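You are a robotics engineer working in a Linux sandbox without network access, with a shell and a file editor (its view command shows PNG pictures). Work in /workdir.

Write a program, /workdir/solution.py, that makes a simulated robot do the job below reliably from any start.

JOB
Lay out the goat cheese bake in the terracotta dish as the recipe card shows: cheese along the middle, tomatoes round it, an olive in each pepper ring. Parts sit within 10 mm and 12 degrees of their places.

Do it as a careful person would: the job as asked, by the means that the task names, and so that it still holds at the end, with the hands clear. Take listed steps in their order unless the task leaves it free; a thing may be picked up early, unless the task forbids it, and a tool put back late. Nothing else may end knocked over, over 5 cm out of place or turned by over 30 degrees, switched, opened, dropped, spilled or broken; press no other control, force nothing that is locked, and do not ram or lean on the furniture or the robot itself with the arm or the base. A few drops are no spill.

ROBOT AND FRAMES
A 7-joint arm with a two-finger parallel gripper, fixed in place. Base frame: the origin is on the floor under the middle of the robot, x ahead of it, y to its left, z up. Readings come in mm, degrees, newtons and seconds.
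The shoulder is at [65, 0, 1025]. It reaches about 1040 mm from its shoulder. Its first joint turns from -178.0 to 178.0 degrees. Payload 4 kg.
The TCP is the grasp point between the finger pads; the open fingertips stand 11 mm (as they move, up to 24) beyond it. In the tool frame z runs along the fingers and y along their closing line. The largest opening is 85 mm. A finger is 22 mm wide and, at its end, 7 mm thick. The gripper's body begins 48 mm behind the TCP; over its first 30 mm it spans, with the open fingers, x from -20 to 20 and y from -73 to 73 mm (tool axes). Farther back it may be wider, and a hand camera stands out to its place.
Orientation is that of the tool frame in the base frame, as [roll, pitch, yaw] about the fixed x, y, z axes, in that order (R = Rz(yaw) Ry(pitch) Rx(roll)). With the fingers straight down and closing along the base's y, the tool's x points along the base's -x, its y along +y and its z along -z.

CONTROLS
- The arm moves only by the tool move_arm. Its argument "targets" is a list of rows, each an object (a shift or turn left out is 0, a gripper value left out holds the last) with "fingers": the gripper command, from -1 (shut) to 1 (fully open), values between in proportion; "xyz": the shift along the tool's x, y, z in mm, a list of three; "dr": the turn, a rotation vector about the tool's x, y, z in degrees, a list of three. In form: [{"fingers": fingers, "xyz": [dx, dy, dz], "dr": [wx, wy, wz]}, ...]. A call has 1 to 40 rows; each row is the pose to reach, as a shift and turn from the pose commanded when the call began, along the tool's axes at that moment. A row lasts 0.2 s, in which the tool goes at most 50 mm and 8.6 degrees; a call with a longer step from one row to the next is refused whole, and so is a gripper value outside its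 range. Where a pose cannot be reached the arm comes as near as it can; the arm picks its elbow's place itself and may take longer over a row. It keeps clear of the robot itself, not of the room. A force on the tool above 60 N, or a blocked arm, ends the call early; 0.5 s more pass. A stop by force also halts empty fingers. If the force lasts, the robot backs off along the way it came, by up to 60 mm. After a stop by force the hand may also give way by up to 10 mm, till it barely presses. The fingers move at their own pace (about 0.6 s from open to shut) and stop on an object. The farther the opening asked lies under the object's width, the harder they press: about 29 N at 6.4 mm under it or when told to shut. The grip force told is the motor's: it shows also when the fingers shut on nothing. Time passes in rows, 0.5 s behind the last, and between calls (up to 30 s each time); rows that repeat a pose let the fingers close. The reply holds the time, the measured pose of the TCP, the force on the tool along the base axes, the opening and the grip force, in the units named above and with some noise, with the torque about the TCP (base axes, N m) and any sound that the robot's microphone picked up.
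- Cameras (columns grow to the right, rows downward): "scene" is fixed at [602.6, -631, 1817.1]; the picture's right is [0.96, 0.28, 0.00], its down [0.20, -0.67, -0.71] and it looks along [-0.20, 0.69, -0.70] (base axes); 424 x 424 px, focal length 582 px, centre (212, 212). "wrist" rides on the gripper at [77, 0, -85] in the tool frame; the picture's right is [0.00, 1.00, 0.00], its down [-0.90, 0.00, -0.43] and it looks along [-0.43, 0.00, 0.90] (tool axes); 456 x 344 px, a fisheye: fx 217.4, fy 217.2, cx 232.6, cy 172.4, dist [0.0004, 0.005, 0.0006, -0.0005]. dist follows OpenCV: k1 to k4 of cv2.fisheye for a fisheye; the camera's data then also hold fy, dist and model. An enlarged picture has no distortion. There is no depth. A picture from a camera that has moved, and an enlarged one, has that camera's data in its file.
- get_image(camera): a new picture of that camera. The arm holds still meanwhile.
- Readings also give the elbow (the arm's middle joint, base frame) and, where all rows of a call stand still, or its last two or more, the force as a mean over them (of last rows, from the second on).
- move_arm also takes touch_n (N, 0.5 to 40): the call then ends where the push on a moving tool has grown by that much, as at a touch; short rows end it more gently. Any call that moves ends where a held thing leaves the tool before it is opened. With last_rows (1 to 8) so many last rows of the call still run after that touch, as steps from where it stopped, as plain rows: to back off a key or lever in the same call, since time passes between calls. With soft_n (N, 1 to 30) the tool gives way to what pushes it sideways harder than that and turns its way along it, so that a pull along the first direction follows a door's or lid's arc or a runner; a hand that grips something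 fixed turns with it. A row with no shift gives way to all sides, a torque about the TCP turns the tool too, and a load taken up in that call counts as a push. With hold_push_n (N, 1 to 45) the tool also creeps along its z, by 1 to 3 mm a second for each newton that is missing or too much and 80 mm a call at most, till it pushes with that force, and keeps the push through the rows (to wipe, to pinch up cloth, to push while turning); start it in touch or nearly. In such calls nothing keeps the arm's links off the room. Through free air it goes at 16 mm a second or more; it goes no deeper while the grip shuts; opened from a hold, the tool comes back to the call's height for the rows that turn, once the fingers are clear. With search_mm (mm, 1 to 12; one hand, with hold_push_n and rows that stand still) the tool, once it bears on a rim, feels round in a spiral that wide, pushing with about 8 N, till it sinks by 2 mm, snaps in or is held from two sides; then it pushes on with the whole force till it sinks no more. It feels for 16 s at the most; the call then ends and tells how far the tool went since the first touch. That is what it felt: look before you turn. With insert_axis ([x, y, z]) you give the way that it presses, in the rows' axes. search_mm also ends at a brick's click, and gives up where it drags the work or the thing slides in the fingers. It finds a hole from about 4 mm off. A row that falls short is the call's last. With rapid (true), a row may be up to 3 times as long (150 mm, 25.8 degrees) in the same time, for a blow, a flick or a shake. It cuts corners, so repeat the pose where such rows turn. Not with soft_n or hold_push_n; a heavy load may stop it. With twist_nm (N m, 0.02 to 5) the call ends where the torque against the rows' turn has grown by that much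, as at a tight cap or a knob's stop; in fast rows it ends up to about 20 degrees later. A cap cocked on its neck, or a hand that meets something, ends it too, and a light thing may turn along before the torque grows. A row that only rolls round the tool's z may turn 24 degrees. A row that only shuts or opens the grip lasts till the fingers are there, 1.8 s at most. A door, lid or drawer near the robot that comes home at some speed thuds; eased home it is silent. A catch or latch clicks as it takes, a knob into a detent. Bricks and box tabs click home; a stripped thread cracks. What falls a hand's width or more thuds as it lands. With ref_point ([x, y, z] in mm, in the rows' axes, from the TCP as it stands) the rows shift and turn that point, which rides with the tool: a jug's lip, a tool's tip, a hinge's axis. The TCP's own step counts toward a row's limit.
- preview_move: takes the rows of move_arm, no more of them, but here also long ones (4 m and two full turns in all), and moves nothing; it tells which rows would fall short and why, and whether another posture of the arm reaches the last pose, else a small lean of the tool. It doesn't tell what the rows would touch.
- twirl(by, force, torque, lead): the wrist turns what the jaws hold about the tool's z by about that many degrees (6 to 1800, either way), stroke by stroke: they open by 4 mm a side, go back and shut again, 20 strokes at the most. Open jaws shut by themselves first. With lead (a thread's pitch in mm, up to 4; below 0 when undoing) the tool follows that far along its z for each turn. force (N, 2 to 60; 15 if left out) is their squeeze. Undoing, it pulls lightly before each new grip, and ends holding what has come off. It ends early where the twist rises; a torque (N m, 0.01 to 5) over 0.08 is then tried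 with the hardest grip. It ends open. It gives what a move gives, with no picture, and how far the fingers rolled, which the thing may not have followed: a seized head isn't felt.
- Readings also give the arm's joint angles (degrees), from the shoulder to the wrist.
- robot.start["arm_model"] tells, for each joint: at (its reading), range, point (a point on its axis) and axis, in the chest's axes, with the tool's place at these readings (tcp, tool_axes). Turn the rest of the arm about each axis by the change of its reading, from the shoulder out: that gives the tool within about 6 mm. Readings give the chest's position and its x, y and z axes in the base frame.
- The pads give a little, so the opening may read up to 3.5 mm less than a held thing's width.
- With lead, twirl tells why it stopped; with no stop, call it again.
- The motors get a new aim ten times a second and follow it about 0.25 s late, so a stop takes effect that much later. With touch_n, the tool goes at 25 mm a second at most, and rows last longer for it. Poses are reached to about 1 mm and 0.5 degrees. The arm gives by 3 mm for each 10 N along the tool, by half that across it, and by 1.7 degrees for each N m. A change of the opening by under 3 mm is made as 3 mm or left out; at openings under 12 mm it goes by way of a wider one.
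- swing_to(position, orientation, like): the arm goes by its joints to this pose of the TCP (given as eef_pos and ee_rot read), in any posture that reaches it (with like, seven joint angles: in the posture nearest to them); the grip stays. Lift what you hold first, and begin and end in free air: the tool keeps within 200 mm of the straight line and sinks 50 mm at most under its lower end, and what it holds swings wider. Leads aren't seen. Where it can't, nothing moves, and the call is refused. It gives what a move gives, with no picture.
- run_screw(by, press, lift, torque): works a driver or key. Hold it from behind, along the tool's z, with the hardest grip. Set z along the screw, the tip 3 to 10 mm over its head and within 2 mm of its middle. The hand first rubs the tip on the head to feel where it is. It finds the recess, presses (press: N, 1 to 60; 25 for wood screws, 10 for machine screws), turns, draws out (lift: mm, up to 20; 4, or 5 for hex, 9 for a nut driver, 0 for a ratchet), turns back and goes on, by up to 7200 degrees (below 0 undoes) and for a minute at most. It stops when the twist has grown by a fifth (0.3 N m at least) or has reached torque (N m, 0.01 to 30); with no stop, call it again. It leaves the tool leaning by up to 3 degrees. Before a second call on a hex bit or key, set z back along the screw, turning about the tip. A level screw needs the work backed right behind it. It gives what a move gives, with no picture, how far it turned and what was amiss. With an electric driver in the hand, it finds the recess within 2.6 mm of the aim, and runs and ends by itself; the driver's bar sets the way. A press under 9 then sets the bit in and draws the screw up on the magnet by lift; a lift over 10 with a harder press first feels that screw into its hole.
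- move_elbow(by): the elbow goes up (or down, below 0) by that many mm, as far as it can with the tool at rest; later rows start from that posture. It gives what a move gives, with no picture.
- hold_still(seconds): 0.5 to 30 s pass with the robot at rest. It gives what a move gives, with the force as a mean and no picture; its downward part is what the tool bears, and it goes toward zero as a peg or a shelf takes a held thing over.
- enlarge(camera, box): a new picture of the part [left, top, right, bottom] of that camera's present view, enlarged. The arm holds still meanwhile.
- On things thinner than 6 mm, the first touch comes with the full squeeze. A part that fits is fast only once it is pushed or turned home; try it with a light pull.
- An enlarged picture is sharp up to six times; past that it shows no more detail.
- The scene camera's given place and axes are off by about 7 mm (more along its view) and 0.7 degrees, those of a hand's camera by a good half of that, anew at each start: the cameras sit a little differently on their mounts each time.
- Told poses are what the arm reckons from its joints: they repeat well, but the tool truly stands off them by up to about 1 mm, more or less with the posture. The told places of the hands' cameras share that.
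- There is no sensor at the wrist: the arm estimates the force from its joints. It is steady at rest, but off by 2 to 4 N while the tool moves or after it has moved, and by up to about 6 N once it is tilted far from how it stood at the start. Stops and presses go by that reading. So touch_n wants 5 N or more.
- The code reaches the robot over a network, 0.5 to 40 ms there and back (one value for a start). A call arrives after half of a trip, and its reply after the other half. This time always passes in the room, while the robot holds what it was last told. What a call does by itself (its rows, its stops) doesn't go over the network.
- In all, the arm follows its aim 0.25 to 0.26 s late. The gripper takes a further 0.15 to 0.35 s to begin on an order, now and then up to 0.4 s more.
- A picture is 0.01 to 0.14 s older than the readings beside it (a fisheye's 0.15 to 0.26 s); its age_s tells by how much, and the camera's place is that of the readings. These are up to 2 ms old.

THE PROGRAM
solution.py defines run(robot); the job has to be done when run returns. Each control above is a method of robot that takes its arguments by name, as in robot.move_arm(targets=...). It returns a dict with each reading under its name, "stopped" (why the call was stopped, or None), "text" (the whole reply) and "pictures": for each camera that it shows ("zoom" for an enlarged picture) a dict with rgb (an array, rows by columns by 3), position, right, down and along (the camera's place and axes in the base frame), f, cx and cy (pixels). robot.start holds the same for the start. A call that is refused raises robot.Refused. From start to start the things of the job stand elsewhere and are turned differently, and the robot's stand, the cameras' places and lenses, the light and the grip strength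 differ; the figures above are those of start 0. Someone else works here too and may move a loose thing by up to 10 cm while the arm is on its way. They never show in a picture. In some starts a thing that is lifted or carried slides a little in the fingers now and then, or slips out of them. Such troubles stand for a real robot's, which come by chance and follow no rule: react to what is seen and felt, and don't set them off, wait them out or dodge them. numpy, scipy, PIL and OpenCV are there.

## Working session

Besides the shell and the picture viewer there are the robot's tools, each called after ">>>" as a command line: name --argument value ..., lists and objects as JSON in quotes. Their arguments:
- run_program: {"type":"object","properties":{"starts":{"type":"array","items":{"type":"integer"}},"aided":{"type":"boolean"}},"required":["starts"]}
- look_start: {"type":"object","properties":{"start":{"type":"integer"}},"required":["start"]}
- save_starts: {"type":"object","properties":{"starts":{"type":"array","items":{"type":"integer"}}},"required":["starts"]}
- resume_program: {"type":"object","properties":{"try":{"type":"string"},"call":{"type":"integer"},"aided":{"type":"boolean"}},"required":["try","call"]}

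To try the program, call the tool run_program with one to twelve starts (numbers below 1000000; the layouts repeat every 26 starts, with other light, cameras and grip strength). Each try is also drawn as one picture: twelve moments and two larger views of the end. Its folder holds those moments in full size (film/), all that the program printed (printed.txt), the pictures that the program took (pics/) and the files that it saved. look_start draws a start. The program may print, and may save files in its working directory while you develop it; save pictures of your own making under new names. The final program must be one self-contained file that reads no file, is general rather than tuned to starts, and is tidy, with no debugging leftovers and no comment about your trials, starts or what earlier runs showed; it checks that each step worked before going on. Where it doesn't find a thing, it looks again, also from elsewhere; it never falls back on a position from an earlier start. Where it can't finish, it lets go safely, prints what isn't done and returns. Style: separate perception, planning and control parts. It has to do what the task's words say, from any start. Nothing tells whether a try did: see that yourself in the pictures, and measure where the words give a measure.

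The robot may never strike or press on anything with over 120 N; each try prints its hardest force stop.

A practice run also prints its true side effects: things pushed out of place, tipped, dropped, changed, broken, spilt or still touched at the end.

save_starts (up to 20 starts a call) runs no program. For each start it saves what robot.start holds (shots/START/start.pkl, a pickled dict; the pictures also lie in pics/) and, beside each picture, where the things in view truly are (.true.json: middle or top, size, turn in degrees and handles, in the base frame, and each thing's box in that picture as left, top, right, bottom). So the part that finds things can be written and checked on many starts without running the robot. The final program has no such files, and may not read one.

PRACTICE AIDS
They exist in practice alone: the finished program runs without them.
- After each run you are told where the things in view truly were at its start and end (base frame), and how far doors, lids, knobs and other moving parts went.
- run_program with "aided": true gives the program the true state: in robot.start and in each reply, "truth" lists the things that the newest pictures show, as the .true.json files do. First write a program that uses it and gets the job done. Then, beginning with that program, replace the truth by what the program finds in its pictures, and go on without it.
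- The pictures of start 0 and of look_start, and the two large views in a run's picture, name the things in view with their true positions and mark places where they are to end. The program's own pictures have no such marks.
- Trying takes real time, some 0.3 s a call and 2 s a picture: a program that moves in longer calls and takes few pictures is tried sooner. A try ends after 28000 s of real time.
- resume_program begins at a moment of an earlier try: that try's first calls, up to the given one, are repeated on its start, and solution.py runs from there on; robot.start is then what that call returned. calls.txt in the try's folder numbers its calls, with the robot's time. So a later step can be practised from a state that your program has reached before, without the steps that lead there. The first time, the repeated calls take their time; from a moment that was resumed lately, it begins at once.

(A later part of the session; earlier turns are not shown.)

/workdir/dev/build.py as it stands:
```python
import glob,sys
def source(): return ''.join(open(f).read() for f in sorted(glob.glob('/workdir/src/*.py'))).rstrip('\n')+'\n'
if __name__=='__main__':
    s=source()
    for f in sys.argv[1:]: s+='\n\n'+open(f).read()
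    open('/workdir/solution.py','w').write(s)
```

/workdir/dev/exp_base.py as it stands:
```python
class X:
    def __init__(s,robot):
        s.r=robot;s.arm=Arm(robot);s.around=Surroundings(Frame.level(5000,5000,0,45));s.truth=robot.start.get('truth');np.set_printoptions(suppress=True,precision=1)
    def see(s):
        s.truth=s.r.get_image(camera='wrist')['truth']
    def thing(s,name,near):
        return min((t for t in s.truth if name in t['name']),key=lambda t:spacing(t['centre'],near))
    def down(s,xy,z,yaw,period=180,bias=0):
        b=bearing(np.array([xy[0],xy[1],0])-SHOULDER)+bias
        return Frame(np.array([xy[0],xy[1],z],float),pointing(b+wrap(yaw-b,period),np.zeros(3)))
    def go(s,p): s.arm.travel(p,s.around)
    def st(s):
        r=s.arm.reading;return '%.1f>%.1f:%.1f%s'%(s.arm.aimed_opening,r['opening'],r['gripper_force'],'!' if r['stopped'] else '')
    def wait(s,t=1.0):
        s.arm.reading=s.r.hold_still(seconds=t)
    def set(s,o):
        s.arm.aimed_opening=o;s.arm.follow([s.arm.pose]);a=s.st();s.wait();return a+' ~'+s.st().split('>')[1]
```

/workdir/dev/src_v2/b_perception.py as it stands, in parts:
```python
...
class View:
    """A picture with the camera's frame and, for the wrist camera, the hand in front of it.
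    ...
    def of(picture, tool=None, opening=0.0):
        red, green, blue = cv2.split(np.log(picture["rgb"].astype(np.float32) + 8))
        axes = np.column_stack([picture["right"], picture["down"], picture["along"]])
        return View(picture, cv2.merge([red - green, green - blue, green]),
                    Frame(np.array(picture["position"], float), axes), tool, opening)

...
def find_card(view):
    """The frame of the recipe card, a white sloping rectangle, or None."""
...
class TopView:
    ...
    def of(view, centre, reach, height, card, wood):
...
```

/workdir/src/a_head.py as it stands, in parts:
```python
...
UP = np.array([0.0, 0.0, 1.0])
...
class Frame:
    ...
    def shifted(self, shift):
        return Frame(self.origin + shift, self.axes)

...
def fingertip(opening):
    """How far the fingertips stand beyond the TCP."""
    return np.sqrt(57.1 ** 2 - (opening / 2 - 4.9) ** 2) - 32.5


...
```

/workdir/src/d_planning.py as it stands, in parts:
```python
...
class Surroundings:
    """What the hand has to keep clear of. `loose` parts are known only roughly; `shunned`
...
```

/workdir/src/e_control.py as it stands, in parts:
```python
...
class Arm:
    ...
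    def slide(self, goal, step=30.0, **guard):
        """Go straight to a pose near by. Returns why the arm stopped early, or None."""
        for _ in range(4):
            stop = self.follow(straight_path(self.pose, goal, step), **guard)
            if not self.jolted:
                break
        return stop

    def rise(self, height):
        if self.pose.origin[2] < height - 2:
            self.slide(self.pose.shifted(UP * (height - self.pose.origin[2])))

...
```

View /workdir/view/a.png

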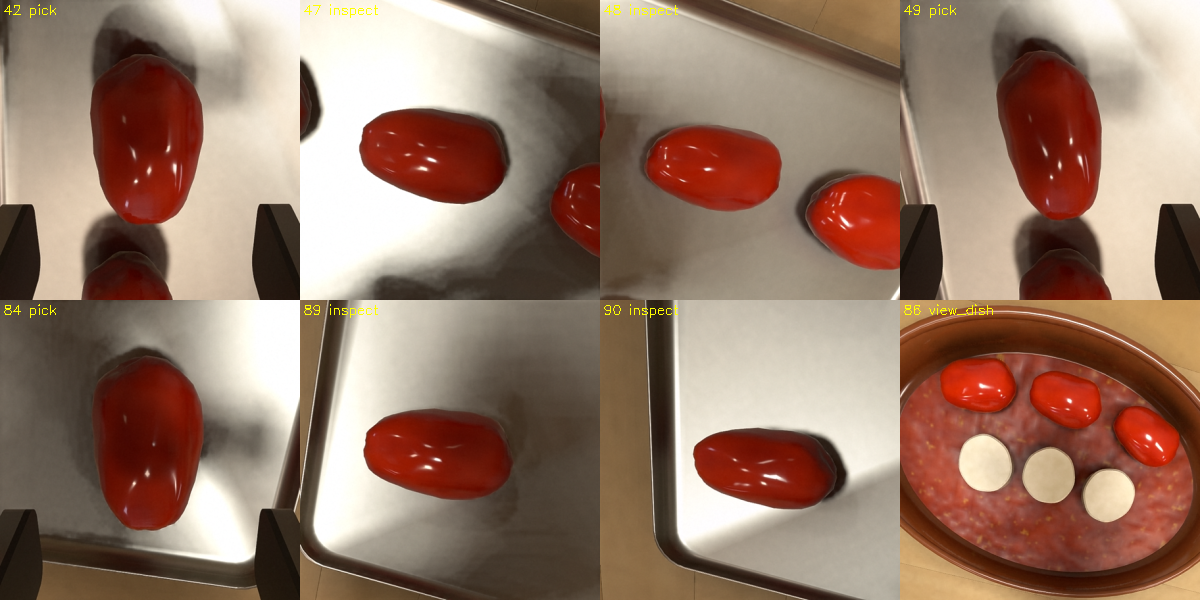

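```bash
cd /workdir; for d in runs/01[0-2]* runs/01[4-9]* runs/02[0-2]*; do echo "## $d $(wc -l < $d/printed.txt) $(cat $d/trace.txt 2>/dev/null | wc -l)"; done | tr '\n' ' '; echo; tail -n 32 runs/020_start15/solution.py; cat runs/020_start15/printed.txt runs/020_start15/trace.txt 2>/dev/null | cut -c1-260 | head -30
```

```text
## runs/010_start0 29 4 ## runs/011_start0 19 1217 ## runs/012_start0 14 0 ## runs/014_start0 8 167 ## runs/014_start15 6 18 ## runs/014_start7 8 125 ## runs/015_start15 9 100 ## runs/016_start15 8 100 ## runs/017_start15 9 0 ## runs/018_start15 5 18 ## runs/019_start0 0 33 ## runs/019_start15 0 22 ## runs/019_start18 0 33 ## runs/020_start15 0 28 ## runs/021_start15 0 60 ## runs/022_start15 0 11 ## runs/022_start7 0 11 

def run(robot):
    x=X(robot);arm=x.arm;arm.rise(1075)
    card=find_card(View.of(robot.start['pictures']['scene']));x.around=Surroundings(card)
    T=robot.start['truth'];log=open('trace.txt','w')
    items=[t for t in T if 'tomato' in t['name']]
    def rows(ops,move=0):
        t0=arm.reading['clock']
        arm.aimed_opening=ops[-1]
        arm.reading=r=robot.move_arm(targets=[{'fingers':o/42.5-1,'xyz':[0,0,move]} for i,o in enumerate(ops)])
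        return '%.1fs %.1f:%.1f%s'%(r['clock']-t0,r['opening'],r['gripper_force'],'!'*bool(r['stopped']))
    for k,t in enumerate(items):
        w,low=38.5,9
        def at(t): return x.down(t['centre'],t['foot_top_z'][0]+low+fingertip(w),t['yaw'])
        if reach_margin(at(t))<0: continue
        arm.aimed_opening=w+16;x.go(at(t).shifted(UP*100))
        for _ in range(2):
            x.see();t=x.thing(t['name'],t['centre']);p=at(t);x.go(p.shifted(UP*60))
        if k!=5: arm.slide(p,8)
        for n in range(14):
            rows([w+16]*2);x.wait(.5);s=[]
            if k==0: aim=38.0-.25*(n//2)*2
            if k==1: aim=36.8
            if k==2: s=[rows([38.2]*3)];aim=35.1
            if k==3: s=[rows([37.5]*3)];aim=34.4
            if k==5:
                aim=37.0-.25*n;rows([aim]*3);arm.slide(p.shifted(UP*16),10);arm.slide(p,2);s=['Fz%.0f z%.1f'%(arm.reading['contact_force'][2],arm.pose.origin[2]-p.origin[2])]
            s+=[rows([aim]) for _ in range(3)]
            print(k,n,aim,' | '.join(s).replace('0.7s ',''),file=log,flush=True)
            if k==5: rows([w+16]*2);arm.slide(p.shifted(UP*40),10)
            elif arm.reading['gripper_force']<1.2 and aim<36.9: break
        rows([w+16]*3);arm.slide(p.shifted(UP*100),20)
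0 0 38.0 1.1s 38.4:0.8 | 38.4:0.3 | 38.4:0.0
0 1 38.0 1.1s 38.4:0.1 | 38.4:0.3 | 38.4:0.7
0 2 37.5 1.1s 38.0:1.9 | 38.0:1.0 | 38.0:1.0
0 3 37.5 1.1s 38.0:0.6 | 38.0:0.8 | 38.0:1.1
0 4 37.0 1.1s 37.6:1.1 | 38.0:1.6 | 38.0:1.5
0 5 37.0 1.9s 37.2:0.0! | 0.6s 37.2:0.0 | 0.8s 37.2:0.0
0 6 36.5 1.2s 35.9:0.2 | 35.9:0.1 | 35.9:0.0
1 0 36.8 1.8s 39.1:0.2! | 1.2s 36.5:0.3 | 36.5:0.4
2 0 35.1 1.3s 38.4:0.1 | 1.2s 33.2:0.1 | 0.5s 34.8:0.2! | 35.1:0.1
3 0 34.4 1.5s 38.0:1.2 | 1.7s 36.9:6.2 | 36.9:6.2 | 36.9:6.5
3 1 34.4 1.5s 38.0:0.3 | 1.8s 36.5:6.0 | 36.5:6.5 | 36.5:6.4
3 2 34.4 1.5s 38.0:0.4 | 1.8s 33.2:29.8 | 0.5s 36.9:0.1! | 1.2s 34.8:2.1
3 3 34.4 1.5s 37.6:0.1 | 1.2s 35.1:1.7 | 35.1:1.8 | 35.1:1.6
3 4 34.4 1.6s 38.0:0.1 | 1.2s 35.1:1.3 | 35.1:1.2 | 35.1:0.9
5 0 37.0 Fz3 z0.9 | 37.6:2.0 | 37.6:1.9 | 37.6:1.4
5 1 36.75 Fz3 z1.5 | 37.6:2.1 | 37.6:2.3 | 37.6:2.3
5 2 36.5 Fz4 z2.9 | 37.2:2.0 | 37.2:2.0 | 37.2:2.1
5 3 36.25 Fz3 z2.1 | 37.2:2.1 | 37.6:1.2 | 37.6:1.4
5 4 36.0 Fz4 z2.4 | 37.2:2.0 | 37.2:2.4 | 37.2:2.2
5 5 35.75 Fz6 z4.2 | 36.9:2.5 | 36.9:2.0 | 0.8s 36.9:1.9
5 6 35.5 Fz8 z4.9 | 36.5:2.3 | 36.5:2.1 | 36.5:2.8
5 7 35.25 Fz6 z5.2 | 35.9:2.6 | 35.9:2.7 | 35.9:2.8
5 8 35.0 Fz-0 z-0.1 | 36.9:4.9 | 36.9:5.0 | 36.9:5.5
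5 9 34.75 Fz8 z5.4 | 34.8:0.5! | 34.8:1.3 | 34.8:1.3
5 10 34.5 Fz0 z0.7 | 35.1:0.4 | 35.1:1.0 | 35.1:1.1
5 11 34.25 Fz3 z1.6 | 0.8s 34.8:1.9 | 34.8:1.5 | 34.8:1.7
5 12 34.0 Fz2 z1.0 | 34.8:1.1 | 34.8:1.1 | 34.8:0.9
5 13 33.75 Fz2 z2.0 | 34.4:1.7 | 34.4:1.9 | 34.4:2.6
```

```bash
cd /workdir; tail -n 26 runs/021_start15/solution.py | head -26; cat runs/021_start15/trace.txt | cut -c1-150 | awk 'NR%3==1' | head -20; tail -n 22 runs/022_start15/solution.py; cat runs/022_start15/trace.txt | cut -c1-330; cat runs/019_start15/trace.txt | cut -c1-200 | head -22
```

```text
def run(robot):
    x=X(robot);arm=x.arm;arm.rise(1075)
    card=find_card(View.of(robot.start['pictures']['scene']));x.around=Surroundings(card)
    T=robot.start['truth'];log=open('trace.txt','w')
    items=[t for t in T if 'tomato' in t['name']]
    def rows(ops,move=0):
        t0=arm.reading['clock']
        arm.aimed_opening=ops[-1]
        arm.reading=r=robot.move_arm(targets=[{'fingers':o/42.5-1,'xyz':[0,0,move]} for i,o in enumerate(ops)])
        return '%.1fs %.1f:%.1f%s'%(r['clock']-t0,r['opening'],r['gripper_force'],'!'*bool(r['stopped']))
    for k,t in enumerate(items):
        w,low=38.5,9
        def at(t): return x.down(t['centre'],t['foot_top_z'][0]+low+fingertip(w),t['yaw'])
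        if reach_margin(at(t))<0: continue
        arm.aimed_opening=w+16;x.go(at(t).shifted(UP*100))
        for _ in range(2):
            x.see();t=x.thing(t['name'],t['centre']);p=at(t);x.go(p.shifted(UP*60))
        arm.slide(p,8);aim=[33.7,33.1,32.5,31.7,0,30.8][k]
        for n in range(12):
            rows([w+16]*2);x.wait(.5)
            s=[rows([aim]) for _ in range(3)]
            print(k,n,aim,' | '.join(s).replace('0.7s ',''),file=log,flush=True)
            if n and abs(arm.opening-first)>1.2: break
            if n==0: first=arm.opening
        rows([w+16]*3);arm.slide(p.shifted(UP*100),20)
0 0 33.7 2.0s 35.9:9.1 | 35.9:9.4 | 35.9:9.7
0 3 33.7 1.1s 35.5:13.9 | 1.2s 35.9:8.3 | 35.9:8.8
0 6 33.7 1.5s 35.5:9.6 | 35.9:9.1 | 35.9:9.5
0 9 33.7 1.3s 35.5:8.7 | 35.9:9.4 | 35.9:9.0
1 0 33.1 1.6s 35.9:13.0 | 35.9:13.3 | 35.9:13.5
1 3 33.1 2.1s 35.9:10.6 | 35.9:10.7 | 35.9:10.8
1 6 33.1 1.1s 35.9:10.2 | 35.9:10.4 | 35.9:10.2
1 9 33.1 1.7s 35.9:10.5 | 35.9:10.7 | 35.9:9.7
2 0 32.5 1.8s 35.1:10.6 | 35.1:11.2 | 35.1:10.6
2 3 32.5 1.1s 35.1:9.8 | 35.1:9.9 | 35.1:9.9
2 6 32.5 1.9s 35.1:10.2 | 35.1:10.1 | 35.1:10.1
2 9 32.5 1.1s 35.1:10.4 | 35.1:9.9 | 35.1:10.0
3 0 31.7 1.6s 34.8:14.5 | 34.8:14.7 | 34.8:15.2
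3 3 31.7 1.7s 34.4:9.7 | 34.4:10.2 | 0.8s 34.4:9.4
3 6 31.7 1.7s 34.4:10.2 | 34.4:10.1 | 34.4:10.3
3 9 31.7 1.8s 34.4:10.0 | 34.4:9.8 | 34.4:10.1
5 0 30.8 2.0s 34.0:13.2 | 34.0:13.1 | 34.0:13.2
5 3 30.8 1.9s 34.0:12.1 | 34.0:12.2 | 34.0:11.6
5 6 30.8 1.6s 34.0:13.4 | 34.0:13.2 | 34.0:13.5
5 9 30.8 1.1s 33.6:13.9 | 33.6:13.2 | 33.6:13.3
        return '%.1fs %.1f:%.1f%s'%(r['clock']-t0,r['opening'],r['gripper_force'],'!'*bool(r['stopped']))
    jobs=[]
    for name,w,low,turned,aims in (('olive',17.6,3,0,(14,13.2,12.4)),('ring',41,2,0,(36.8,36,35.2)),('cheese',48,5,0,(44.6,43.8)),('tomato',63,9,90,(58,57.3,56.6,55.5))):
        jobs+=[(t,w,low,turned,aim) for t,aim in zip([t for t in T if name in t['name'] and t['tilt']<9],aims)]
    for t,w,low,turned,aim in jobs:
        def at(t): return x.down(t['centre'],t['foot_top_z'][0]+low+fingertip(w),t['yaw']+turned)
        if reach_margin(at(t))<0: continue
        pre=w+(8 if turned else 14)
        arm.aimed_opening=pre;x.go(at(t).shifted(UP*100))
        for _ in range(2):
            x.see();t=x.thing(t['name'],t['centre']);p=at(t);x.go(p.shifted(UP*60))
        arm.slide(p,8,touch_n=8);out=[]
        for n in range(10):
            rows([pre]*2);x.wait(.5)
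            s=[rows([aim]) for _ in range(3)]
            if s[0].split()[1][:4]==s[2].split()[1][:4] and s[1][0]=='0' and '!' not in ''.join(s): out.append(s[0][:4]+s[2][4:])
            else: out.append('['+' '.join(s).replace('0.7s ','')+']')
            if n and abs(arm.opening-first)>1.5: break
            if n==0: first=arm.opening
        out.append('tighter '+rows([aim-1]*4)+' '+rows([aim-1]*4)+' looser '+rows([aim+.5]*4)+' '+rows([aim+.5]*4))
        print(t['name'][-6:],aim,' '.join(out).replace('s ',' '),file=log,flush=True)
        rows([pre]*3);arm.slide(p.shifted(UP*100),20)
 olive 14 1.1 14.1:0.0 1.1 14.1:0.1 1.1 14.1:0.1 1.2 14.1:0.1 1.1 14.1:0.1 1.1 14.1:0.0 1.1 14.1:0.0 1.1 14.1:0.1 1.3 14.1:0.1 1.1 14.1:0.0 tighter 1.3 14.1:0.0 1.3 14.1:0.2 looser 1.3 14.1:0.0 1.3 14.1:0.0
 olive 13.2 1.1 16.7:14.0 1.8 16.7:15.1 1.3 16.7:16.0 1.3 16.7:14.7 0.9 16.7:16.9 0.9 16.7:15.0 1.3 16.7:15.5 1.3 16.7:15.3 1.3 16.7:15.0 1.3 16.7:15.5 tighter 1.3 16.3:17.6 1.3 16.3:17.9 looser 1.8 16.7:10.9 1.3 16.7:11.2
r ring 36.8 1.1 39.1:10.0 1.3 39.1:9.9 1.7 39.1:10.3 1.1 39.1:9.9 1.1 39.1:10.1 1.8 39.1:10.1 1.1 39.1:10.4 1.3 39.1:10.3 1.8 39.1:10.5 1.1 39.1:9.9 tighter 1.2 38.8:13.6 1.3 38.8:13.9 looser 1.9 39.1:9.6 1.3 39.1:9.9
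r ring 36 1.8 38.8:12.4 1.7 38.8:12.3 1.3 38.8:13.9 1.1 38.8:14.5 1.1 38.8:14.2 1.1 38.8:13.0 1.8 38.8:12.7 1.8 38.8:11.9 1.3 38.8:14.9 1.9 38.8:12.2 tighter 1.8 38.4:18.4 1.3 38.4:18.9 looser 1.3 39.1:10.6 1.3 39.1:10.0
r ring 35.2 1.8 38.8:15.8 1.6 38.4:16.7 1.7 38.4:17.0 1.8 38.4:17.4 1.8 38.4:17.0 1.1 38.4:16.9 1.1 38.4:17.4 1.1 38.4:16.6 1.1 38.4:17.5 1.3 38.4:17.3 tighter 1.3 38.4:21.1 1.3 38.4:21.1 looser 1.3 38.8:13.5 1.3 38.8:13.3
 round 44.6 1.3 47.7:12.6 1.1 47.7:10.9 1.3 47.7:12.7 1.3 47.7:10.3 1.1 47.7:12.1 1.2 47.7:10.3 1.1 47.7:12.1 1.1 47.7:11.0 1.1 47.7:12.6 1.1 47.7:10.8 tighter 1.5 47.7:17.7 1.3 47.7:17.5 looser 1.3 47.7:9.2 1.3 47.7:9.8
 round 43.8 1.1 47.7:17.4 1.1 47.7:15.5 1.1 47.7:14.9 1.1 47.7:14.3 1.3 47.7:14.2 1.1 47.7:14.7 1.2 47.7:14.1 1.1 47.7:14.7 1.5 47.7:14.1 1.1 47.7:14.0 tighter 1.3 47.1:21.1 1.3 47.1:21.4 looser 1.3 47.7:12.5 1.3 47.7:11.9
tomato 58 [1.3 55.3:22.9 1.0 58.7:0.1! 0.6 58.7:0.0] 0.9 58.0:0.2 1.1 58.3:0.8 1.1 58.3:0.3 1.1 58.3:0.5 0.9 58.3:0.1 1.1 58.3:0.1 1.1 58.3:0.0 1.1 58.3:0.0 1.1 58.3:0.0 tighter 1.3 58.3:0.1 1.3 58.3:0.0 looser 1.3 58.3:0.1 1.3 58.3:0.1
tomato 57.3 [1.3 55.3:23.8 0.9 58.7:0.0! 1.2 54.3:18.7] 1.3 57.2:3.7 tighter 1.3 57.2:3.6 1.3 57.2:3.3 looser 1.3 57.2:3.7 1.3 57.2:4.0
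tomato 56.6 [1.1 59.7:7.1 59.7:7.3 1.3 59.3:9.2] [1.3 53.6:20.0 56.8:0.0! 57.2:0.2] tighter 1.7 56.0:1.8 1.3 56.0:2.4 looser 1.8 58.3:0.1 1.3 58.3:0.0
tomato 55.5 1.8 58.3:12.5 1.8 58.7:10.3 [1.1 57.6:12.4 1.2 58.3:10.3 58.3:9.8] [1.3 55.3:32.4 1.0 56.0:0.1! 56.4:0.1] tighter 1.5 54.7:2.7 1.3 54.7:2.6 looser 1.4 57.2:0.1 1.2 57.2:0.0
free 15 1.4s 15.2:0.1 15.2:0.0 | 1.2s 14.8:0.1 14.8:0.1 | 1.2s 14.8:0.1 14.8:0.0 | 1.4s 15.2:0.0 15.2:0.2 | 1.3s 14.4:0.1 14.4:0.0 | 1.2s 14.8:0.0 14.8:0.1 | 1.2s 14.4:0.1 14.4:0.0 | 1.2s 15.6:0.0 15.
free 50 1.2s 50.4:0.1 50.4:0.0 | 1.2s 50.4:0.0 50.4:0.1 | 1.2s 50.4:0.1 50.4:0.2 | 1.2s 50.4:0.2 50.4:0.0 | 1.2s 50.4:0.1 50.4:0.0 | 1.2s 50.4:0.1 50.4:0.1 | 1.2s 50.4:0.0 50.4:0.1 | 1.2s 50.4:0.1 50.
free 0 1.4s 34.0:2.5 0.0:30.4 | 1.2s 0.0:30.6 0.0:30.3 | 1.8s 0.0:30.5 0.0:30.7 | 1.2s 0.0:27.3 0.0:27.9 | 1.5s 0.0:10.2 0.0:29.8 | 1.2s 0.0:28.2 0.0:28.4 | 1.2s 0.0:30.7 0.0:30.5 | 1.2s 0.0:28.0 0.0:
0 0 1.1s 36.5:5.5 | 36.5:5.7 | 36.5:5.7 | 36.5:5.8
0 1 1.1s 35.9:13.3 | 1.2s 36.5:8.3 | 36.5:8.8 | 36.5:8.6
0 2 2.4s 35.1:5.3! | 35.1:5.6 | 35.1:5.0 | 35.1:5.0
0 3 1.3s 35.1:5.1 | 35.1:5.4 | 35.1:5.0 | 35.1:4.8
0 4 1.3s 35.1:5.6 | 35.1:5.5 | 0.6s 35.1:6.2 | 0.8s 35.1:5.8
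0 5 1.1s 35.1:5.6 | 35.1:5.4 | 35.1:5.7 | 35.1:5.3
0 6 1.3s 35.1:5.6 | 35.1:5.0 | 35.1:5.2 | 35.1:4.5
0 7 1.9s 37.2:0.0! | 34.8:0.7 | 34.8:0.7 | 34.8:0.8
1 0 2.3s 36.5:0.1! | 34.8:0.3 | 34.8:0.4 | 34.8:0.2
2 0 1.3s 47.7:9.0 | 47.7:9.2 | 47.7:9.3 | 47.7:9.0
2 1 1.3s 47.7:9.2 | 47.7:8.1 | 47.7:8.6 | 47.7:8.4
2 2 1.3s 47.7:8.7 | 47.7:9.4 | 47.7:9.5 | 47.7:9.3
2 3 1.4s 47.7:8.8 | 0.6s 47.7:8.7 | 0.8s 47.7:8.7 | 47.7:9.1
2 4 1.1s 47.7:9.0 | 47.7:9.2 | 47.7:8.8 | 47.7:8.2
2 5 1.3s 47.7:9.0 | 47.7:8.5 | 47.7:9.2 | 47.7:8.9
2 6 1.3s 47.7:9.2 | 47.7:8.4 | 47.7:8.9 | 47.7:8.9
2 7 1.3s 47.7:8.8 | 47.7:8.5 | 47.7:8.1 | 47.7:8.2
2 8 1.3s 47.7:9.0 | 47.7:8.7 | 47.7:9.1 | 47.7:8.2
2 9 1.3s 47.7:9.0 | 47.7:9.0 | 47.7:8.5 | 47.7:9.0
```

```bash
cd /workdir; cat > dev/exp15.py <<'E'
import time
def run(robot):
    x=X(robot);arm=x.arm;arm.rise(1075)
    card=find_card(View.of(robot.start['pictures']['scene']));x.around=Surroundings(card)
    T=robot.start['truth'];log=open('trace.txt','w')
    items=[t for t in T if 'tomato' in t['name']]
    r=robot.preview_move(targets=[{'xyz':[0,0,1]}]);print({k:str(v)[:30] for k,v in r.items()},file=log,flush=True)
    def rows(ops,move=0):
        t0=arm.reading['clock'];arm.aimed_opening=ops[-1]
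        arm.reading=r=robot.move_arm(targets=[{'fingers':o/42.5-1,'xyz':[move,0,0]} for i,o in enumerate(ops)])
        return '%.1fs %.1f:%.1f%s'%(r['clock']-t0,r['opening'],r['gripper_force'],'!'*bool(r['stopped']))
    def series(n,dt):
        out=[]
        for _ in range(n):
            time.sleep(dt);arm.reading=r=robot.enlarge(camera='wrist',box=[200,150,216,166]);out.append('%.1f:%.0f'%(r['opening'],r['gripper_force']))
        return ' '.join(out)
    for k,t in enumerate(items[:3]):
        w,low=38.5,9
        def at(t): return x.down(t['centre'],t['foot_top_z'][0]+low+fingertip(w),t['yaw'])
        arm.aimed_opening=w+16;x.go(at(t).shifted(UP*100))
        for _ in range(2):
            x.see();t=x.thing(t['name'],t['centre']);p=at(t);x.go(p.shifted(UP*60))
        arm.slide(p,8);aim=[31,33.1,35.5][k]
        for n in range(4):
            rows([w+16+20*(n>1)]*2);x.wait(.5)
            print(k,n,aim,rows([aim],.6*(-1)**n),'|',series(14,.04),'|',rows([aim]),rows([aim]),file=log,flush=True)
        rows([w+16]*3);arm.slide(p.shifted(UP*100),20)
E
python3 dev/build.py dev/exp_base.py dev/exp15.py
```

```text
(no output)
```

>>> resume_program --try "034_start17" --call 0 --aided true

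```text
refused: call: 1 to 1830 in that try
```

```bash
cd /workdir; cat runs/035_start17/trace.txt
```

```text
cat: runs/035_start17/trace.txt: No such file or directory
```

```bash
cd /workdir; ls; wc -l src/*.py; cat dev/exp15.py; cat dev/exp_base.py
```

```text
dev
pics
runs
shots
solution.py
src
start0
view
  169 src/a_head.py
  260 src/b_perception.py
  307 src/c_fitting.py
  312 src/d_planning.py
  152 src/e_control.py
  483 src/f_job.py
 1683 total
import time
def run(robot):
    x=X(robot);arm=x.arm;arm.rise(1075)
    card=find_card(View.of(robot.start['pictures']['scene']));x.around=Surroundings(card)
    T=robot.start['truth'];log=open('trace.txt','w')
    items=[t for t in T if 'tomato' in t['name']]
    r=robot.preview_move(targets=[{'xyz':[0,0,1]}]);print({k:str(v)[:30] for k,v in r.items()},file=log,flush=True)
    def rows(ops,move=0):
        t0=arm.reading['clock'];arm.aimed_opening=ops[-1]
        arm.reading=r=robot.move_arm(targets=[{'fingers':o/42.5-1,'xyz':[move,0,0]} for i,o in enumerate(ops)])
        return '%.1fs %.1f:%.1f%s'%(r['clock']-t0,r['opening'],r['gripper_force'],'!'*bool(r['stopped']))
    def series(n,dt):
        out=[]
        for _ in range(n):
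            time.sleep(dt);arm.reading=r=robot.enlarge(camera='wrist',box=[200,150,216,166]);out.append('%.1f:%.0f'%(r['opening'],r['gripper_force']))
        return ' '.join(out)
    for k,t in enumerate(items[:3]):
        w,low=38.5,9
        def at(t): return x.down(t['centre'],t['foot_top_z'][0]+low+fingertip(w),t['yaw'])
        arm.aimed_opening=w+16;x.go(at(t).shifted(UP*100))
        for _ in range(2):
            x.see();t=x.thing(t['name'],t['centre']);p=at(t);x.go(p.shifted(UP*60))
        arm.slide(p,8);aim=[31,33.1,35.5][k]
        for n in range(4):
            rows([w+16+20*(n>1)]*2);x.wait(.5)
            print(k,n,aim,rows([aim],.6*(-1)**n),'|',series(14,.04),'|',rows([aim]),rows([aim]),file=log,flush=True)
        rows([w+16]*3);arm.slide(p.shifted(UP*100),20)
class X:
    def __init__(s,robot):
        s.r=robot;s.arm=Arm(robot);s.around=Surroundings(Frame.level(5000,5000,0,45));s.truth=robot.start.get('truth');np.set_printoptions(suppress=True,precision=1)
    def see(s):
        s.truth=s.r.get_image(camera='wrist')['truth']
    def thing(s,name,near):
        return min((t for t in s.truth if name in t['name']),key=lambda t:spacing(t['centre'],near))
    def down(s,xy,z,yaw,period=180,bias=0):
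        b=bearing(np.array([xy[0],xy[1],0])-SHOULDER)+bias
        return Frame(np.array([xy[0],xy[1],z],float),pointing(b+wrap(yaw-b,period),np.zeros(3)))
    def go(s,p): s.arm.travel(p,s.around)
    def st(s):
        r=s.arm.reading;return '%.1f>%.1f:%.1f%s'%(s.arm.aimed_opening,r['opening'],r['gripper_force'],'!' if r['stopped'] else '')
    def wait(s,t=1.0):
        s.arm.reading=s.r.hold_still(seconds=t)
    def set(s,o):
        s.arm.aimed_opening=o;s.arm.follow([s.arm.pose]);a=s.st();s.wait();return a+' ~'+s.st().split('>')[1]
```

```bash
cd /workdir; cat src/a_head.py src/b_perception.py
```

```text
"""Lay out the goat cheese bake in the terracotta dish, as the recipe card shows.

Units are mm, degrees and newtons; positions are in the base frame unless noted.
The file has five parts: facts and geometry, perception, planning, control, the job.
"""
from contextlib import suppress
from dataclasses import dataclass, replace
from functools import cache
from itertools import product
from operator import itemgetter

import cv2
import numpy as np
from scipy import ndimage
from scipy.interpolate import CubicSpline
from scipy.spatial.transform import Rotation

# ======================================================================================
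# Facts and geometry
# ======================================================================================

CHEESE, TOMATO, RING, OLIVE = "cheese round", "tomato", "pepper ring", "olive"
SIZE = {CHEESE: (48.0, 48.0, 20.0), TOMATO: (63.0, 38.5, 33.0),
        RING: (41.0, 41.0, 10.0), OLIVE: (23.0, 17.6, 17.2)}
ROUND = (CHEESE, RING)
SYMMETRY = {CHEESE: 15, RING: 15, TOMATO: 360, OLIVE: 180}  # turns that leave a part as it was

TABLE_Z = 740.0
TRAY_Z = TABLE_Z + 4
BOARD_Z = TABLE_Z + 12
SAUCE_Z = TABLE_Z + 11.3
CHEESE_TOP_Z = SAUCE_Z + SIZE[CHEESE][2]
RIM_Z = TABLE_Z + 43
DISH_RADII = np.array([169.8, 110.7])
BOARD_SIZE = np.array([270.0, 240.0])
CARD_WIDTH, CARD_LENGTH, CARD_SLOPE = 432.0, 305.0, np.radians(60)

SHOULDER = np.array([65.0, 0.0, 1025.0])
UP = np.array([0.0, 0.0, 1.0])


def wrap(angle, period=360.0):
    return (angle + period / 2) % period - period / 2


def heading(angle):
    return np.array([np.cos(np.radians(angle)), np.sin(np.radians(angle)), 0.0])


def bearing(vector):
    return np.degrees(np.arctan2(vector[1], vector[0]))


def unit(vectors):
    return vectors / (np.linalg.norm(vectors, axis=-1, keepdims=True) + 1e-12)


def turn(rotation_vector):
    return Rotation.from_rotvec(rotation_vector, degrees=True).as_matrix()


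def turn_vector(matrix):
    return Rotation.from_matrix(matrix).as_rotvec(degrees=True)


def tilt_to(direction):
    """The shortest turn that takes the vertical to this direction, as a rotation vector."""
    axis = np.cross(UP, direction)
    return unit(axis) * np.degrees(np.arctan2(np.linalg.norm(axis), direction[2]))


def spacing(a, b):
    """Distance between two points as seen from above."""
    return float(np.hypot(a[0] - b[0], a[1] - b[1]))


def grid(*axes):
    return np.stack(np.meshgrid(*axes, indexing="ij"), -1).reshape(-1, len(axes))


@dataclass(frozen=True, eq=False)
class Frame:
    """A position with three axes (the columns of `axes`)."""
    origin: np.ndarray
    axes: np.ndarray

    @staticmethod
    def level(x, y, z, yaw):
        return Frame(np.array([x, y, z], float), turn(UP * yaw))

    @property
    def yaw(self):
        return bearing(self.axes[:, 0])

    @property
    def tilt(self):
        return np.degrees(np.arccos(min(1.0, abs(self.axes[2, 2]))))

    def outer(self, points):
        return np.asarray(points, float) @ self.axes.T + self.origin

    def inner(self, points):
        return (np.asarray(points, float) - self.origin) @ self.axes

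    def shifted(self, shift):
        return Frame(self.origin + shift, self.axes)

    def inverse(self):
        return Frame(-self.origin @ self.axes, self.axes.T)

    def __matmul__(self, other):
        return Frame(self.outer(other.origin), self.axes @ other.axes)


@dataclass(frozen=True, eq=False)
class Part:
    """A piece of food. Its frame lies in its middle, x towards a tomato's wide end."""
    kind: str
    frame: Frame
    score: float = 0.0

    @property
    def centre(self):
        return self.frame.origin

    @property
    def foot(self):
        """The height of its lowest point."""
        half, rise = np.array(SIZE[self.kind]) / 2, self.frame.axes[2]
        if self.kind in ROUND:
            return self.centre[2] - half[0] * np.hypot(*rise[:2]) - half[2] * abs(rise[2])
        return self.centre[2] - np.linalg.norm(half * rise)

    @property
    def underside(self):
        return np.r_[self.centre[:2], self.foot]


def fingertip(opening):
    """How far the fingertips stand beyond the TCP."""
    return np.sqrt(57.1 ** 2 - (opening / 2 - 4.9) ** 2) - 32.5


def finger_thickness(behind_tip):
    return np.interp(behind_tip, [5, 7, 9, 14, 20, 35, 50], [7, 10.5, 12, 13.3, 14, 20, 32])


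def card_distance(card, points):
    """Distance to the recipe card and its stand. The card's frame lies in the middle of
    its foot, x pointing to its back."""
    back, across, up = np.moveaxis(card.inner(points), -1, 0)
    return np.maximum.reduce([np.abs(across) - CARD_WIDTH / 2,
                              up * np.cos(CARD_SLOPE) - back * np.sin(CARD_SLOPE),
                              up - CARD_LENGTH * np.sin(CARD_SLOPE)])


def board_distance(board, points):
    """Distance from the cutting board's outline as seen from above, below 0 inside."""
    beyond = np.abs(board.inner(points)[..., :2]) - BOARD_SIZE / 2
    return np.linalg.norm(np.maximum(beyond, 0), axis=-1) + np.minimum(beyond.max(-1), 0)


def rim_distance(dish, points):
    """Distance from the dish's outline as seen from above, below 0 inside."""
    scaled = dish.inner(points)[..., :2] / DISH_RADII + 1e-9
    size = np.linalg.norm(scaled, axis=-1)
    return (size - 1) * size / np.linalg.norm(scaled / DISH_RADII, axis=-1)


# ======================================================================================
# Perception: pictures
# ======================================================================================

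@dataclass(frozen=True, eq=False)
class View:
    """A picture with the camera's frame and, for the wrist camera, the hand in front of it.

    Its tones are logarithmic, so that shade and exposure hardly change the first two:
    redness (R over G), yellowness (G over B) and lightness (G).
    """
    picture: dict
    tones: np.ndarray
    eye: Frame
    tool: Frame = None
    opening: float = 0.0

    @staticmethod
    def of(picture, tool=None, opening=0.0):
        red, green, blue = cv2.split(np.log(picture["rgb"].astype(np.float32) + 8))
        axes = np.column_stack([picture["right"], picture["down"], picture["along"]])
        return View(picture, cv2.merge([red - green, green - blue, green]),
                    Frame(np.array(picture["position"], float), axes), tool, opening)

    def remounted(self, mount):
        return replace(self, eye=self.eye @ mount)

    def project(self, points):
        lens, local = self.picture, self.eye.inner(points)
        aside = np.linalg.norm(local[..., :2], axis=-1, keepdims=True) + 1e-9
        angle = np.arctan2(aside, local[..., 2:])
        if lens.get("model") == "fisheye":
            radius = angle * np.polyval([*lens["dist"][::-1], 1], angle ** 2)
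        else:
            radius = np.tan(np.minimum(angle, 1.5))
        focal = [lens["f"], lens.get("fy", lens["f"])]
        return local[..., :2] / aside * radius * focal + [lens["cx"], lens["cy"]]

    def pixels_per_mm(self, point):
        return self.picture["f"] / np.linalg.norm(point - self.eye.origin)

    def shows(self, points):
        """Whether these points are in the picture and not behind the hand."""
        pixels = self.project(points)
        shown = np.all((pixels > 3) & (pixels < np.array(self.tones.shape[1::-1]) - 4), -1)
        if self.tool is None:
            return shown
        shown &= unit(self.eye.inner(points))[..., 2] > 0.55
        eye = self.tool.inner(self.eye.origin)
        ray = self.tool.inner(points) - eye
        for face in (12, 0, -12):
            share = (face - eye[0]) / np.minimum(ray[..., 0], -1e-6)
            aside = np.abs(eye[1] + share * ray[..., 1]) - self.opening / 2
            behind = fingertip(self.opening) - eye[2] - share * ray[..., 2]
            on_finger = (behind > -3) & (aside > -2) & (aside < finger_thickness(behind + 6) + 6)
            shown &= ~((share < 1) & (on_finger | (behind > 48)))
        return shown


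def sample(image, pixels):
    """The image's values at these pixels, given as an array of any shape by 2."""
    flat = pixels.reshape(-1, 2).astype(np.float32)
    rows = np.resize(flat, (len(flat) // 1024 + 1, 1024, 2))
    values = cv2.remap(image, rows, None, cv2.INTER_LINEAR, borderMode=cv2.BORDER_REPLICATE)
    values = values.reshape(-1, *image.shape[2:])[:len(flat)]
    return values.reshape(pixels.shape[:-1] + image.shape[2:])


def ramp(values, low, high):
    return np.clip((values - low) / (high - low), 0, 1).astype(np.float32)


def slopes(image, blur):
    """The image's gradient as complex numbers."""
    smooth = cv2.GaussianBlur(image, (0, 0), blur)
    return (cv2.Sobel(smooth, -1, 1, 0) + 1j * cv2.Sobel(smooth, -1, 0, 1)) / 8


# ======================================================================================
# Perception: finding things roughly
# ======================================================================================

LEAST_LIKENESS = {CHEESE: 0.42, TOMATO: 0.45, RING: 0.25, OLIVE: 0.4}
SURE_LIKENESS = {CHEESE: 0.6, TOMATO: 0.7, RING: 0.5, OLIVE: 0.62}


def find_card(view):
    """The frame of the recipe card, a white sloping rectangle, or None."""
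    white = view.picture["rgb"].min(2).astype(np.float32)
    white = np.minimum(white / np.percentile(white, 97), 1)

    def border(poses, inset):
        across = np.linspace(-1, 1, 9) * (CARD_WIDTH / 2 - 20)
        along = np.linspace(20, CARD_LENGTH - 20, 7)
        u, v = np.r_[grid(across, [inset, CARD_LENGTH - inset]),
                     grid(np.array([-1, 1]) * (CARD_WIDTH / 2 - inset), along)].T
        flat = poses[:, :1] + 1j * poses[:, 1:2] + np.exp(1j * np.radians(poses[:, 2:])) * (
            v * np.cos(CARD_SLOPE) + 1j * u)
        height = np.broadcast_to(TABLE_Z + 3 + v * np.sin(CARD_SLOPE), flat.shape)
        return np.stack([flat.real, flat.imag, height], -1)

    def best(poses, image, inset):
        inside, outside = (border(poses, side * inset) for side in (1, -1))
        step = sample(image, view.project(inside)) - sample(image, view.project(outside))
        scores = (np.clip(step, -0.35, 0.35) * (view.shows(inside) & view.shows(outside))).mean(1)
        return poses[scores.argmax()], scores.max()

    poses = np.array([[*(SHOULDER + radius * heading(side))[:2], side + skew]
                      for radius in range(450, 1000, 20)
                      for side in np.arange(-105, 105, np.degrees(20 / radius))
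                      for skew in range(-35, 36, 5)])
    blank = cv2.GaussianBlur(cv2.morphologyEx(white, cv2.MORPH_CLOSE, np.ones((7, 7))), (0, 0), 2)
    pose, score = best(poses, blank, 18)
    for inset, step in ((10, 4), (5, 1.5)):
        nearby = grid(*[np.arange(-6, 7)] * 3) * [step, step, step / 4]
        pose, score = best(pose + nearby, white, inset)
    return Frame.level(pose[0], pose[1], TABLE_Z + 3, pose[2]) if score > 0.1 else None


def wood_tone(view, card):
    """The table's colour, taken in front of the card. Other colours are judged against it."""
    points = card.outer(grid(np.arange(-120, -10, 5), np.arange(-450, 450, 5), [0]))
    tones = sample(view.tones, view.project(points[view.shows(points)]))
    return (np.median(tones, 0) * [1, 1, 0]).astype(np.float32)


@dataclass(frozen=True, eq=False)
class TopView:
    """A square of the table, redrawn from one picture as if seen from straight above."""
    CELL = 2.0
    points: np.ndarray
    tones: np.ndarray
    shown: np.ndarray

    @staticmethod
    def of(view, centre, reach, height, card, wood):
        steps = np.arange(-reach, reach + 1, TopView.CELL)
        x, y = np.meshgrid(centre[0] + steps, centre[1] + steps)
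        points = np.stack([x, y, np.full_like(x, height)], -1)
        shown = view.shows(points)
        for share in (0, 0.15, 0.3, 0.45):
            shown &= card_distance(card, points + share * (view.eye.origin - points)) > 8
        blur = max(0.3, 0.5 * TopView.CELL * view.pixels_per_mm(centre))
        tones = sample(cv2.GaussianBlur(view.tones, (0, 0), blur), view.project(points))
        return TopView(points, tones - wood, shown)

    @staticmethod
    def band(inner, outer):
        reach = int(outer / TopView.CELL)
        y, x = np.mgrid[-reach:reach + 1, -reach:reach + 1] * TopView.CELL
        return (np.hypot(x, y) >= inner) & (np.hypot(x, y) <= outer), x + 1j * y

    def mean(self, image, inner, outer):
        """The image's mean between two distances from each cell."""
        band, _ = self.band(inner, outer)
        return cv2.filter2D(image.astype(np.float32), -1, band / band.sum())

    def morph(self, image, operation, radius):
        return cv2.morphologyEx(image.astype(np.float32), operation,
                                self.band(0, radius)[0].astype(np.uint8))

    def roundness(self, radius):
        """How well the edges round each cell follow a circle of this radius."""
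        square = (slopes(self.tones, 0.7) ** 2).sum(-1)
        edges = square / (np.abs(square) + 0.012 ** 2) * self.shown
        band, offset = self.band(radius - 2.5, radius + 2.5)
        circle = band * np.exp(2j * np.angle(offset)) / band.sum()
        return cv2.filter2D(edges.real, -1, circle.real) + cv2.filter2D(edges.imag, -1, circle.imag)

    def likeness(self, kind):
        """How much each cell looks like the middle of such a part, up to about 1."""
        red, yellow, light = cv2.split(self.tones)
        green = ramp(yellow - red, 0.08, 0.22) * ramp(light, 3.0, 3.5) * self.shown
        no_ring = ramp(-self.mean(green, 10, 22), -0.25, -0.1)
        if kind == CHEESE:
            white = ramp(-red - yellow, 0.06, 0.18) * ramp(light, 4.2, 4.5)
            return self.roundness(24) * ramp(self.mean(white, 0, 19), 0.1, 0.5) * no_ring
        if kind == RING:
            return 1.5 * (self.mean(green, 13, 22) - self.mean(green, 27, 33)
                          - 0.5 * self.mean(green, 0, 6))
        if kind == TOMATO:
            usual = cv2.medianBlur((255 * ramp(red, 0, 2.55)).astype(np.uint8), 55) / 100
            ripe = ramp(red - usual, 0.15, 0.5) * ramp(red - yellow, 0.15, 0.35) * self.shown
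            return self.mean(ripe, 0, 17) - self.mean(ripe, 36, 42)
        dark = ramp(self.morph(light + 0.5 * yellow, cv2.MORPH_BLACKHAT, 16), 0.2, 0.7)
        streak = cv2.dilate(self.mean(dark, 0, 4), self.band(17, 20)[0].astype(np.uint8))
        return ((self.mean(dark, 0, 7) - 0.5 * self.mean(dark, 14, 19) - 0.5 * streak) * no_ring
                * ramp(-self.mean(red + yellow, 0, 6), -0.35, -0.1)
                * ramp(self.mean(light, 16, 26), 4.0, 4.5))

    def patches(self, mask, radius):
        """The outlines of the mask's patches, without anything thinner than two radii."""
        solid = self.morph(ndimage.binary_fill_holes(mask), cv2.MORPH_OPEN, radius)
        contours, _ = cv2.findContours(solid.astype(np.uint8), cv2.RETR_EXTERNAL, cv2.CHAIN_APPROX_NONE)
        return [self.points[cells[:, 0, 1], cells[:, 0, 0], :2].astype(np.float32)
                for cells in contours if len(cells) > 20]


def blend(views, measure, centre, reach, height, card, wood):
    """The mean over the views of a measure of their top views; steep views count most."""
    total = weights = 0
    for view in views:
        top = TopView.of(view, centre, reach, height, card, wood)
        weight = ramp(top.mean(top.shown, 0, 16), 0.7, 1) * unit(view.eye.origin - top.points)[..., 2] ** 6
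        total, weights = total + weight * measure(top), weights + weight
    return top, total / (weights + 0.04)


def find_parts(views, kind, centre, reach, card, wood):
    """Likely places of such parts round a centre, the likeliest first."""
    middle = TABLE_Z + 6 + SIZE[kind][2] / 2
    top, scores = blend(views, lambda top: top.morph(top.likeness(kind), cv2.MORPH_DILATE, 3),
                        centre, reach, middle + (8 if kind == CHEESE else 0), card, wood)
    scores = cv2.GaussianBlur(scores, (0, 0), 1.5)
    peaks = (scores == ndimage.maximum_filter(scores, 17)) & (scores > LEAST_LIKENESS[kind])
    parts = [Part(kind, Frame.level(*point[:2], middle, 0), score)
             for point, score in zip(top.points[peaks], scores[peaks])]
    return sorted(parts, key=lambda part: -part.score)


def likeliest(parts, point):
    """Which of these finds is most likely the part that was last seen at this point."""
    def merit(part):
        distance = spacing(part.centre, point)
        return part.score + 0.25 * (distance < 25) - distance / 800

    return max(parts, key=merit)


def apart(part, other):
    """Whether two finds are far enough from each other to be two things."""
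    return spacing(part.centre, other.centre) > (SIZE[part.kind][1] + SIZE[other.kind][1]) / 2 - 4


def find_dish(view, centre, card, wood):
    """The frame of the dish, a large red oval, or None. The frame lies on the table."""
    top = TopView.of(view, centre, 450, RIM_Z, card, wood)
    for patch in top.patches(top.shown & (top.tones @ [1, -0.5, 0] > 0.16), 40):
        (x, y), (width, length), angle = cv2.fitEllipse(cv2.convexHull(patch))
        if np.abs(np.array([length, width]) / 2 - DISH_RADII).max() < 30:
            return Frame.level(x, y, TABLE_Z, angle + 90)
    return None


def find_board(views, centre, card, wood):
    """The frame of the cutting board, a rectangle paler than the table, or None."""
    top, pale = blend(views, lambda top: ramp(top.tones @ [-1, -1, 0], 0, 0.45),
                      centre, 700, BOARD_Z, card, wood)
    pale, points = pale[::2, ::2].astype(np.float32), top.points[::2, ::2]
    cells = grid(*[np.arange(-52, 53)] * 2, [0])[:, [1, 0, 2]] * 2 * TopView.CELL
    best, board = 0.25, None
    for yaw in range(0, 180, 3):
        outside = (np.abs(cells @ turn(UP * yaw))[:, :2] - BOARD_SIZE / 2).max(1).reshape(105, 105)
        border = -np.sign(outside) * (np.abs(outside) < 14)
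        scores = cv2.filter2D(pale, -1, 2 * border / np.abs(border).sum())
        if scores.max() > best:
            best, board = scores.max(), Frame.level(*points.reshape(-1, 3)[scores.argmax()], yaw)
    return board
```

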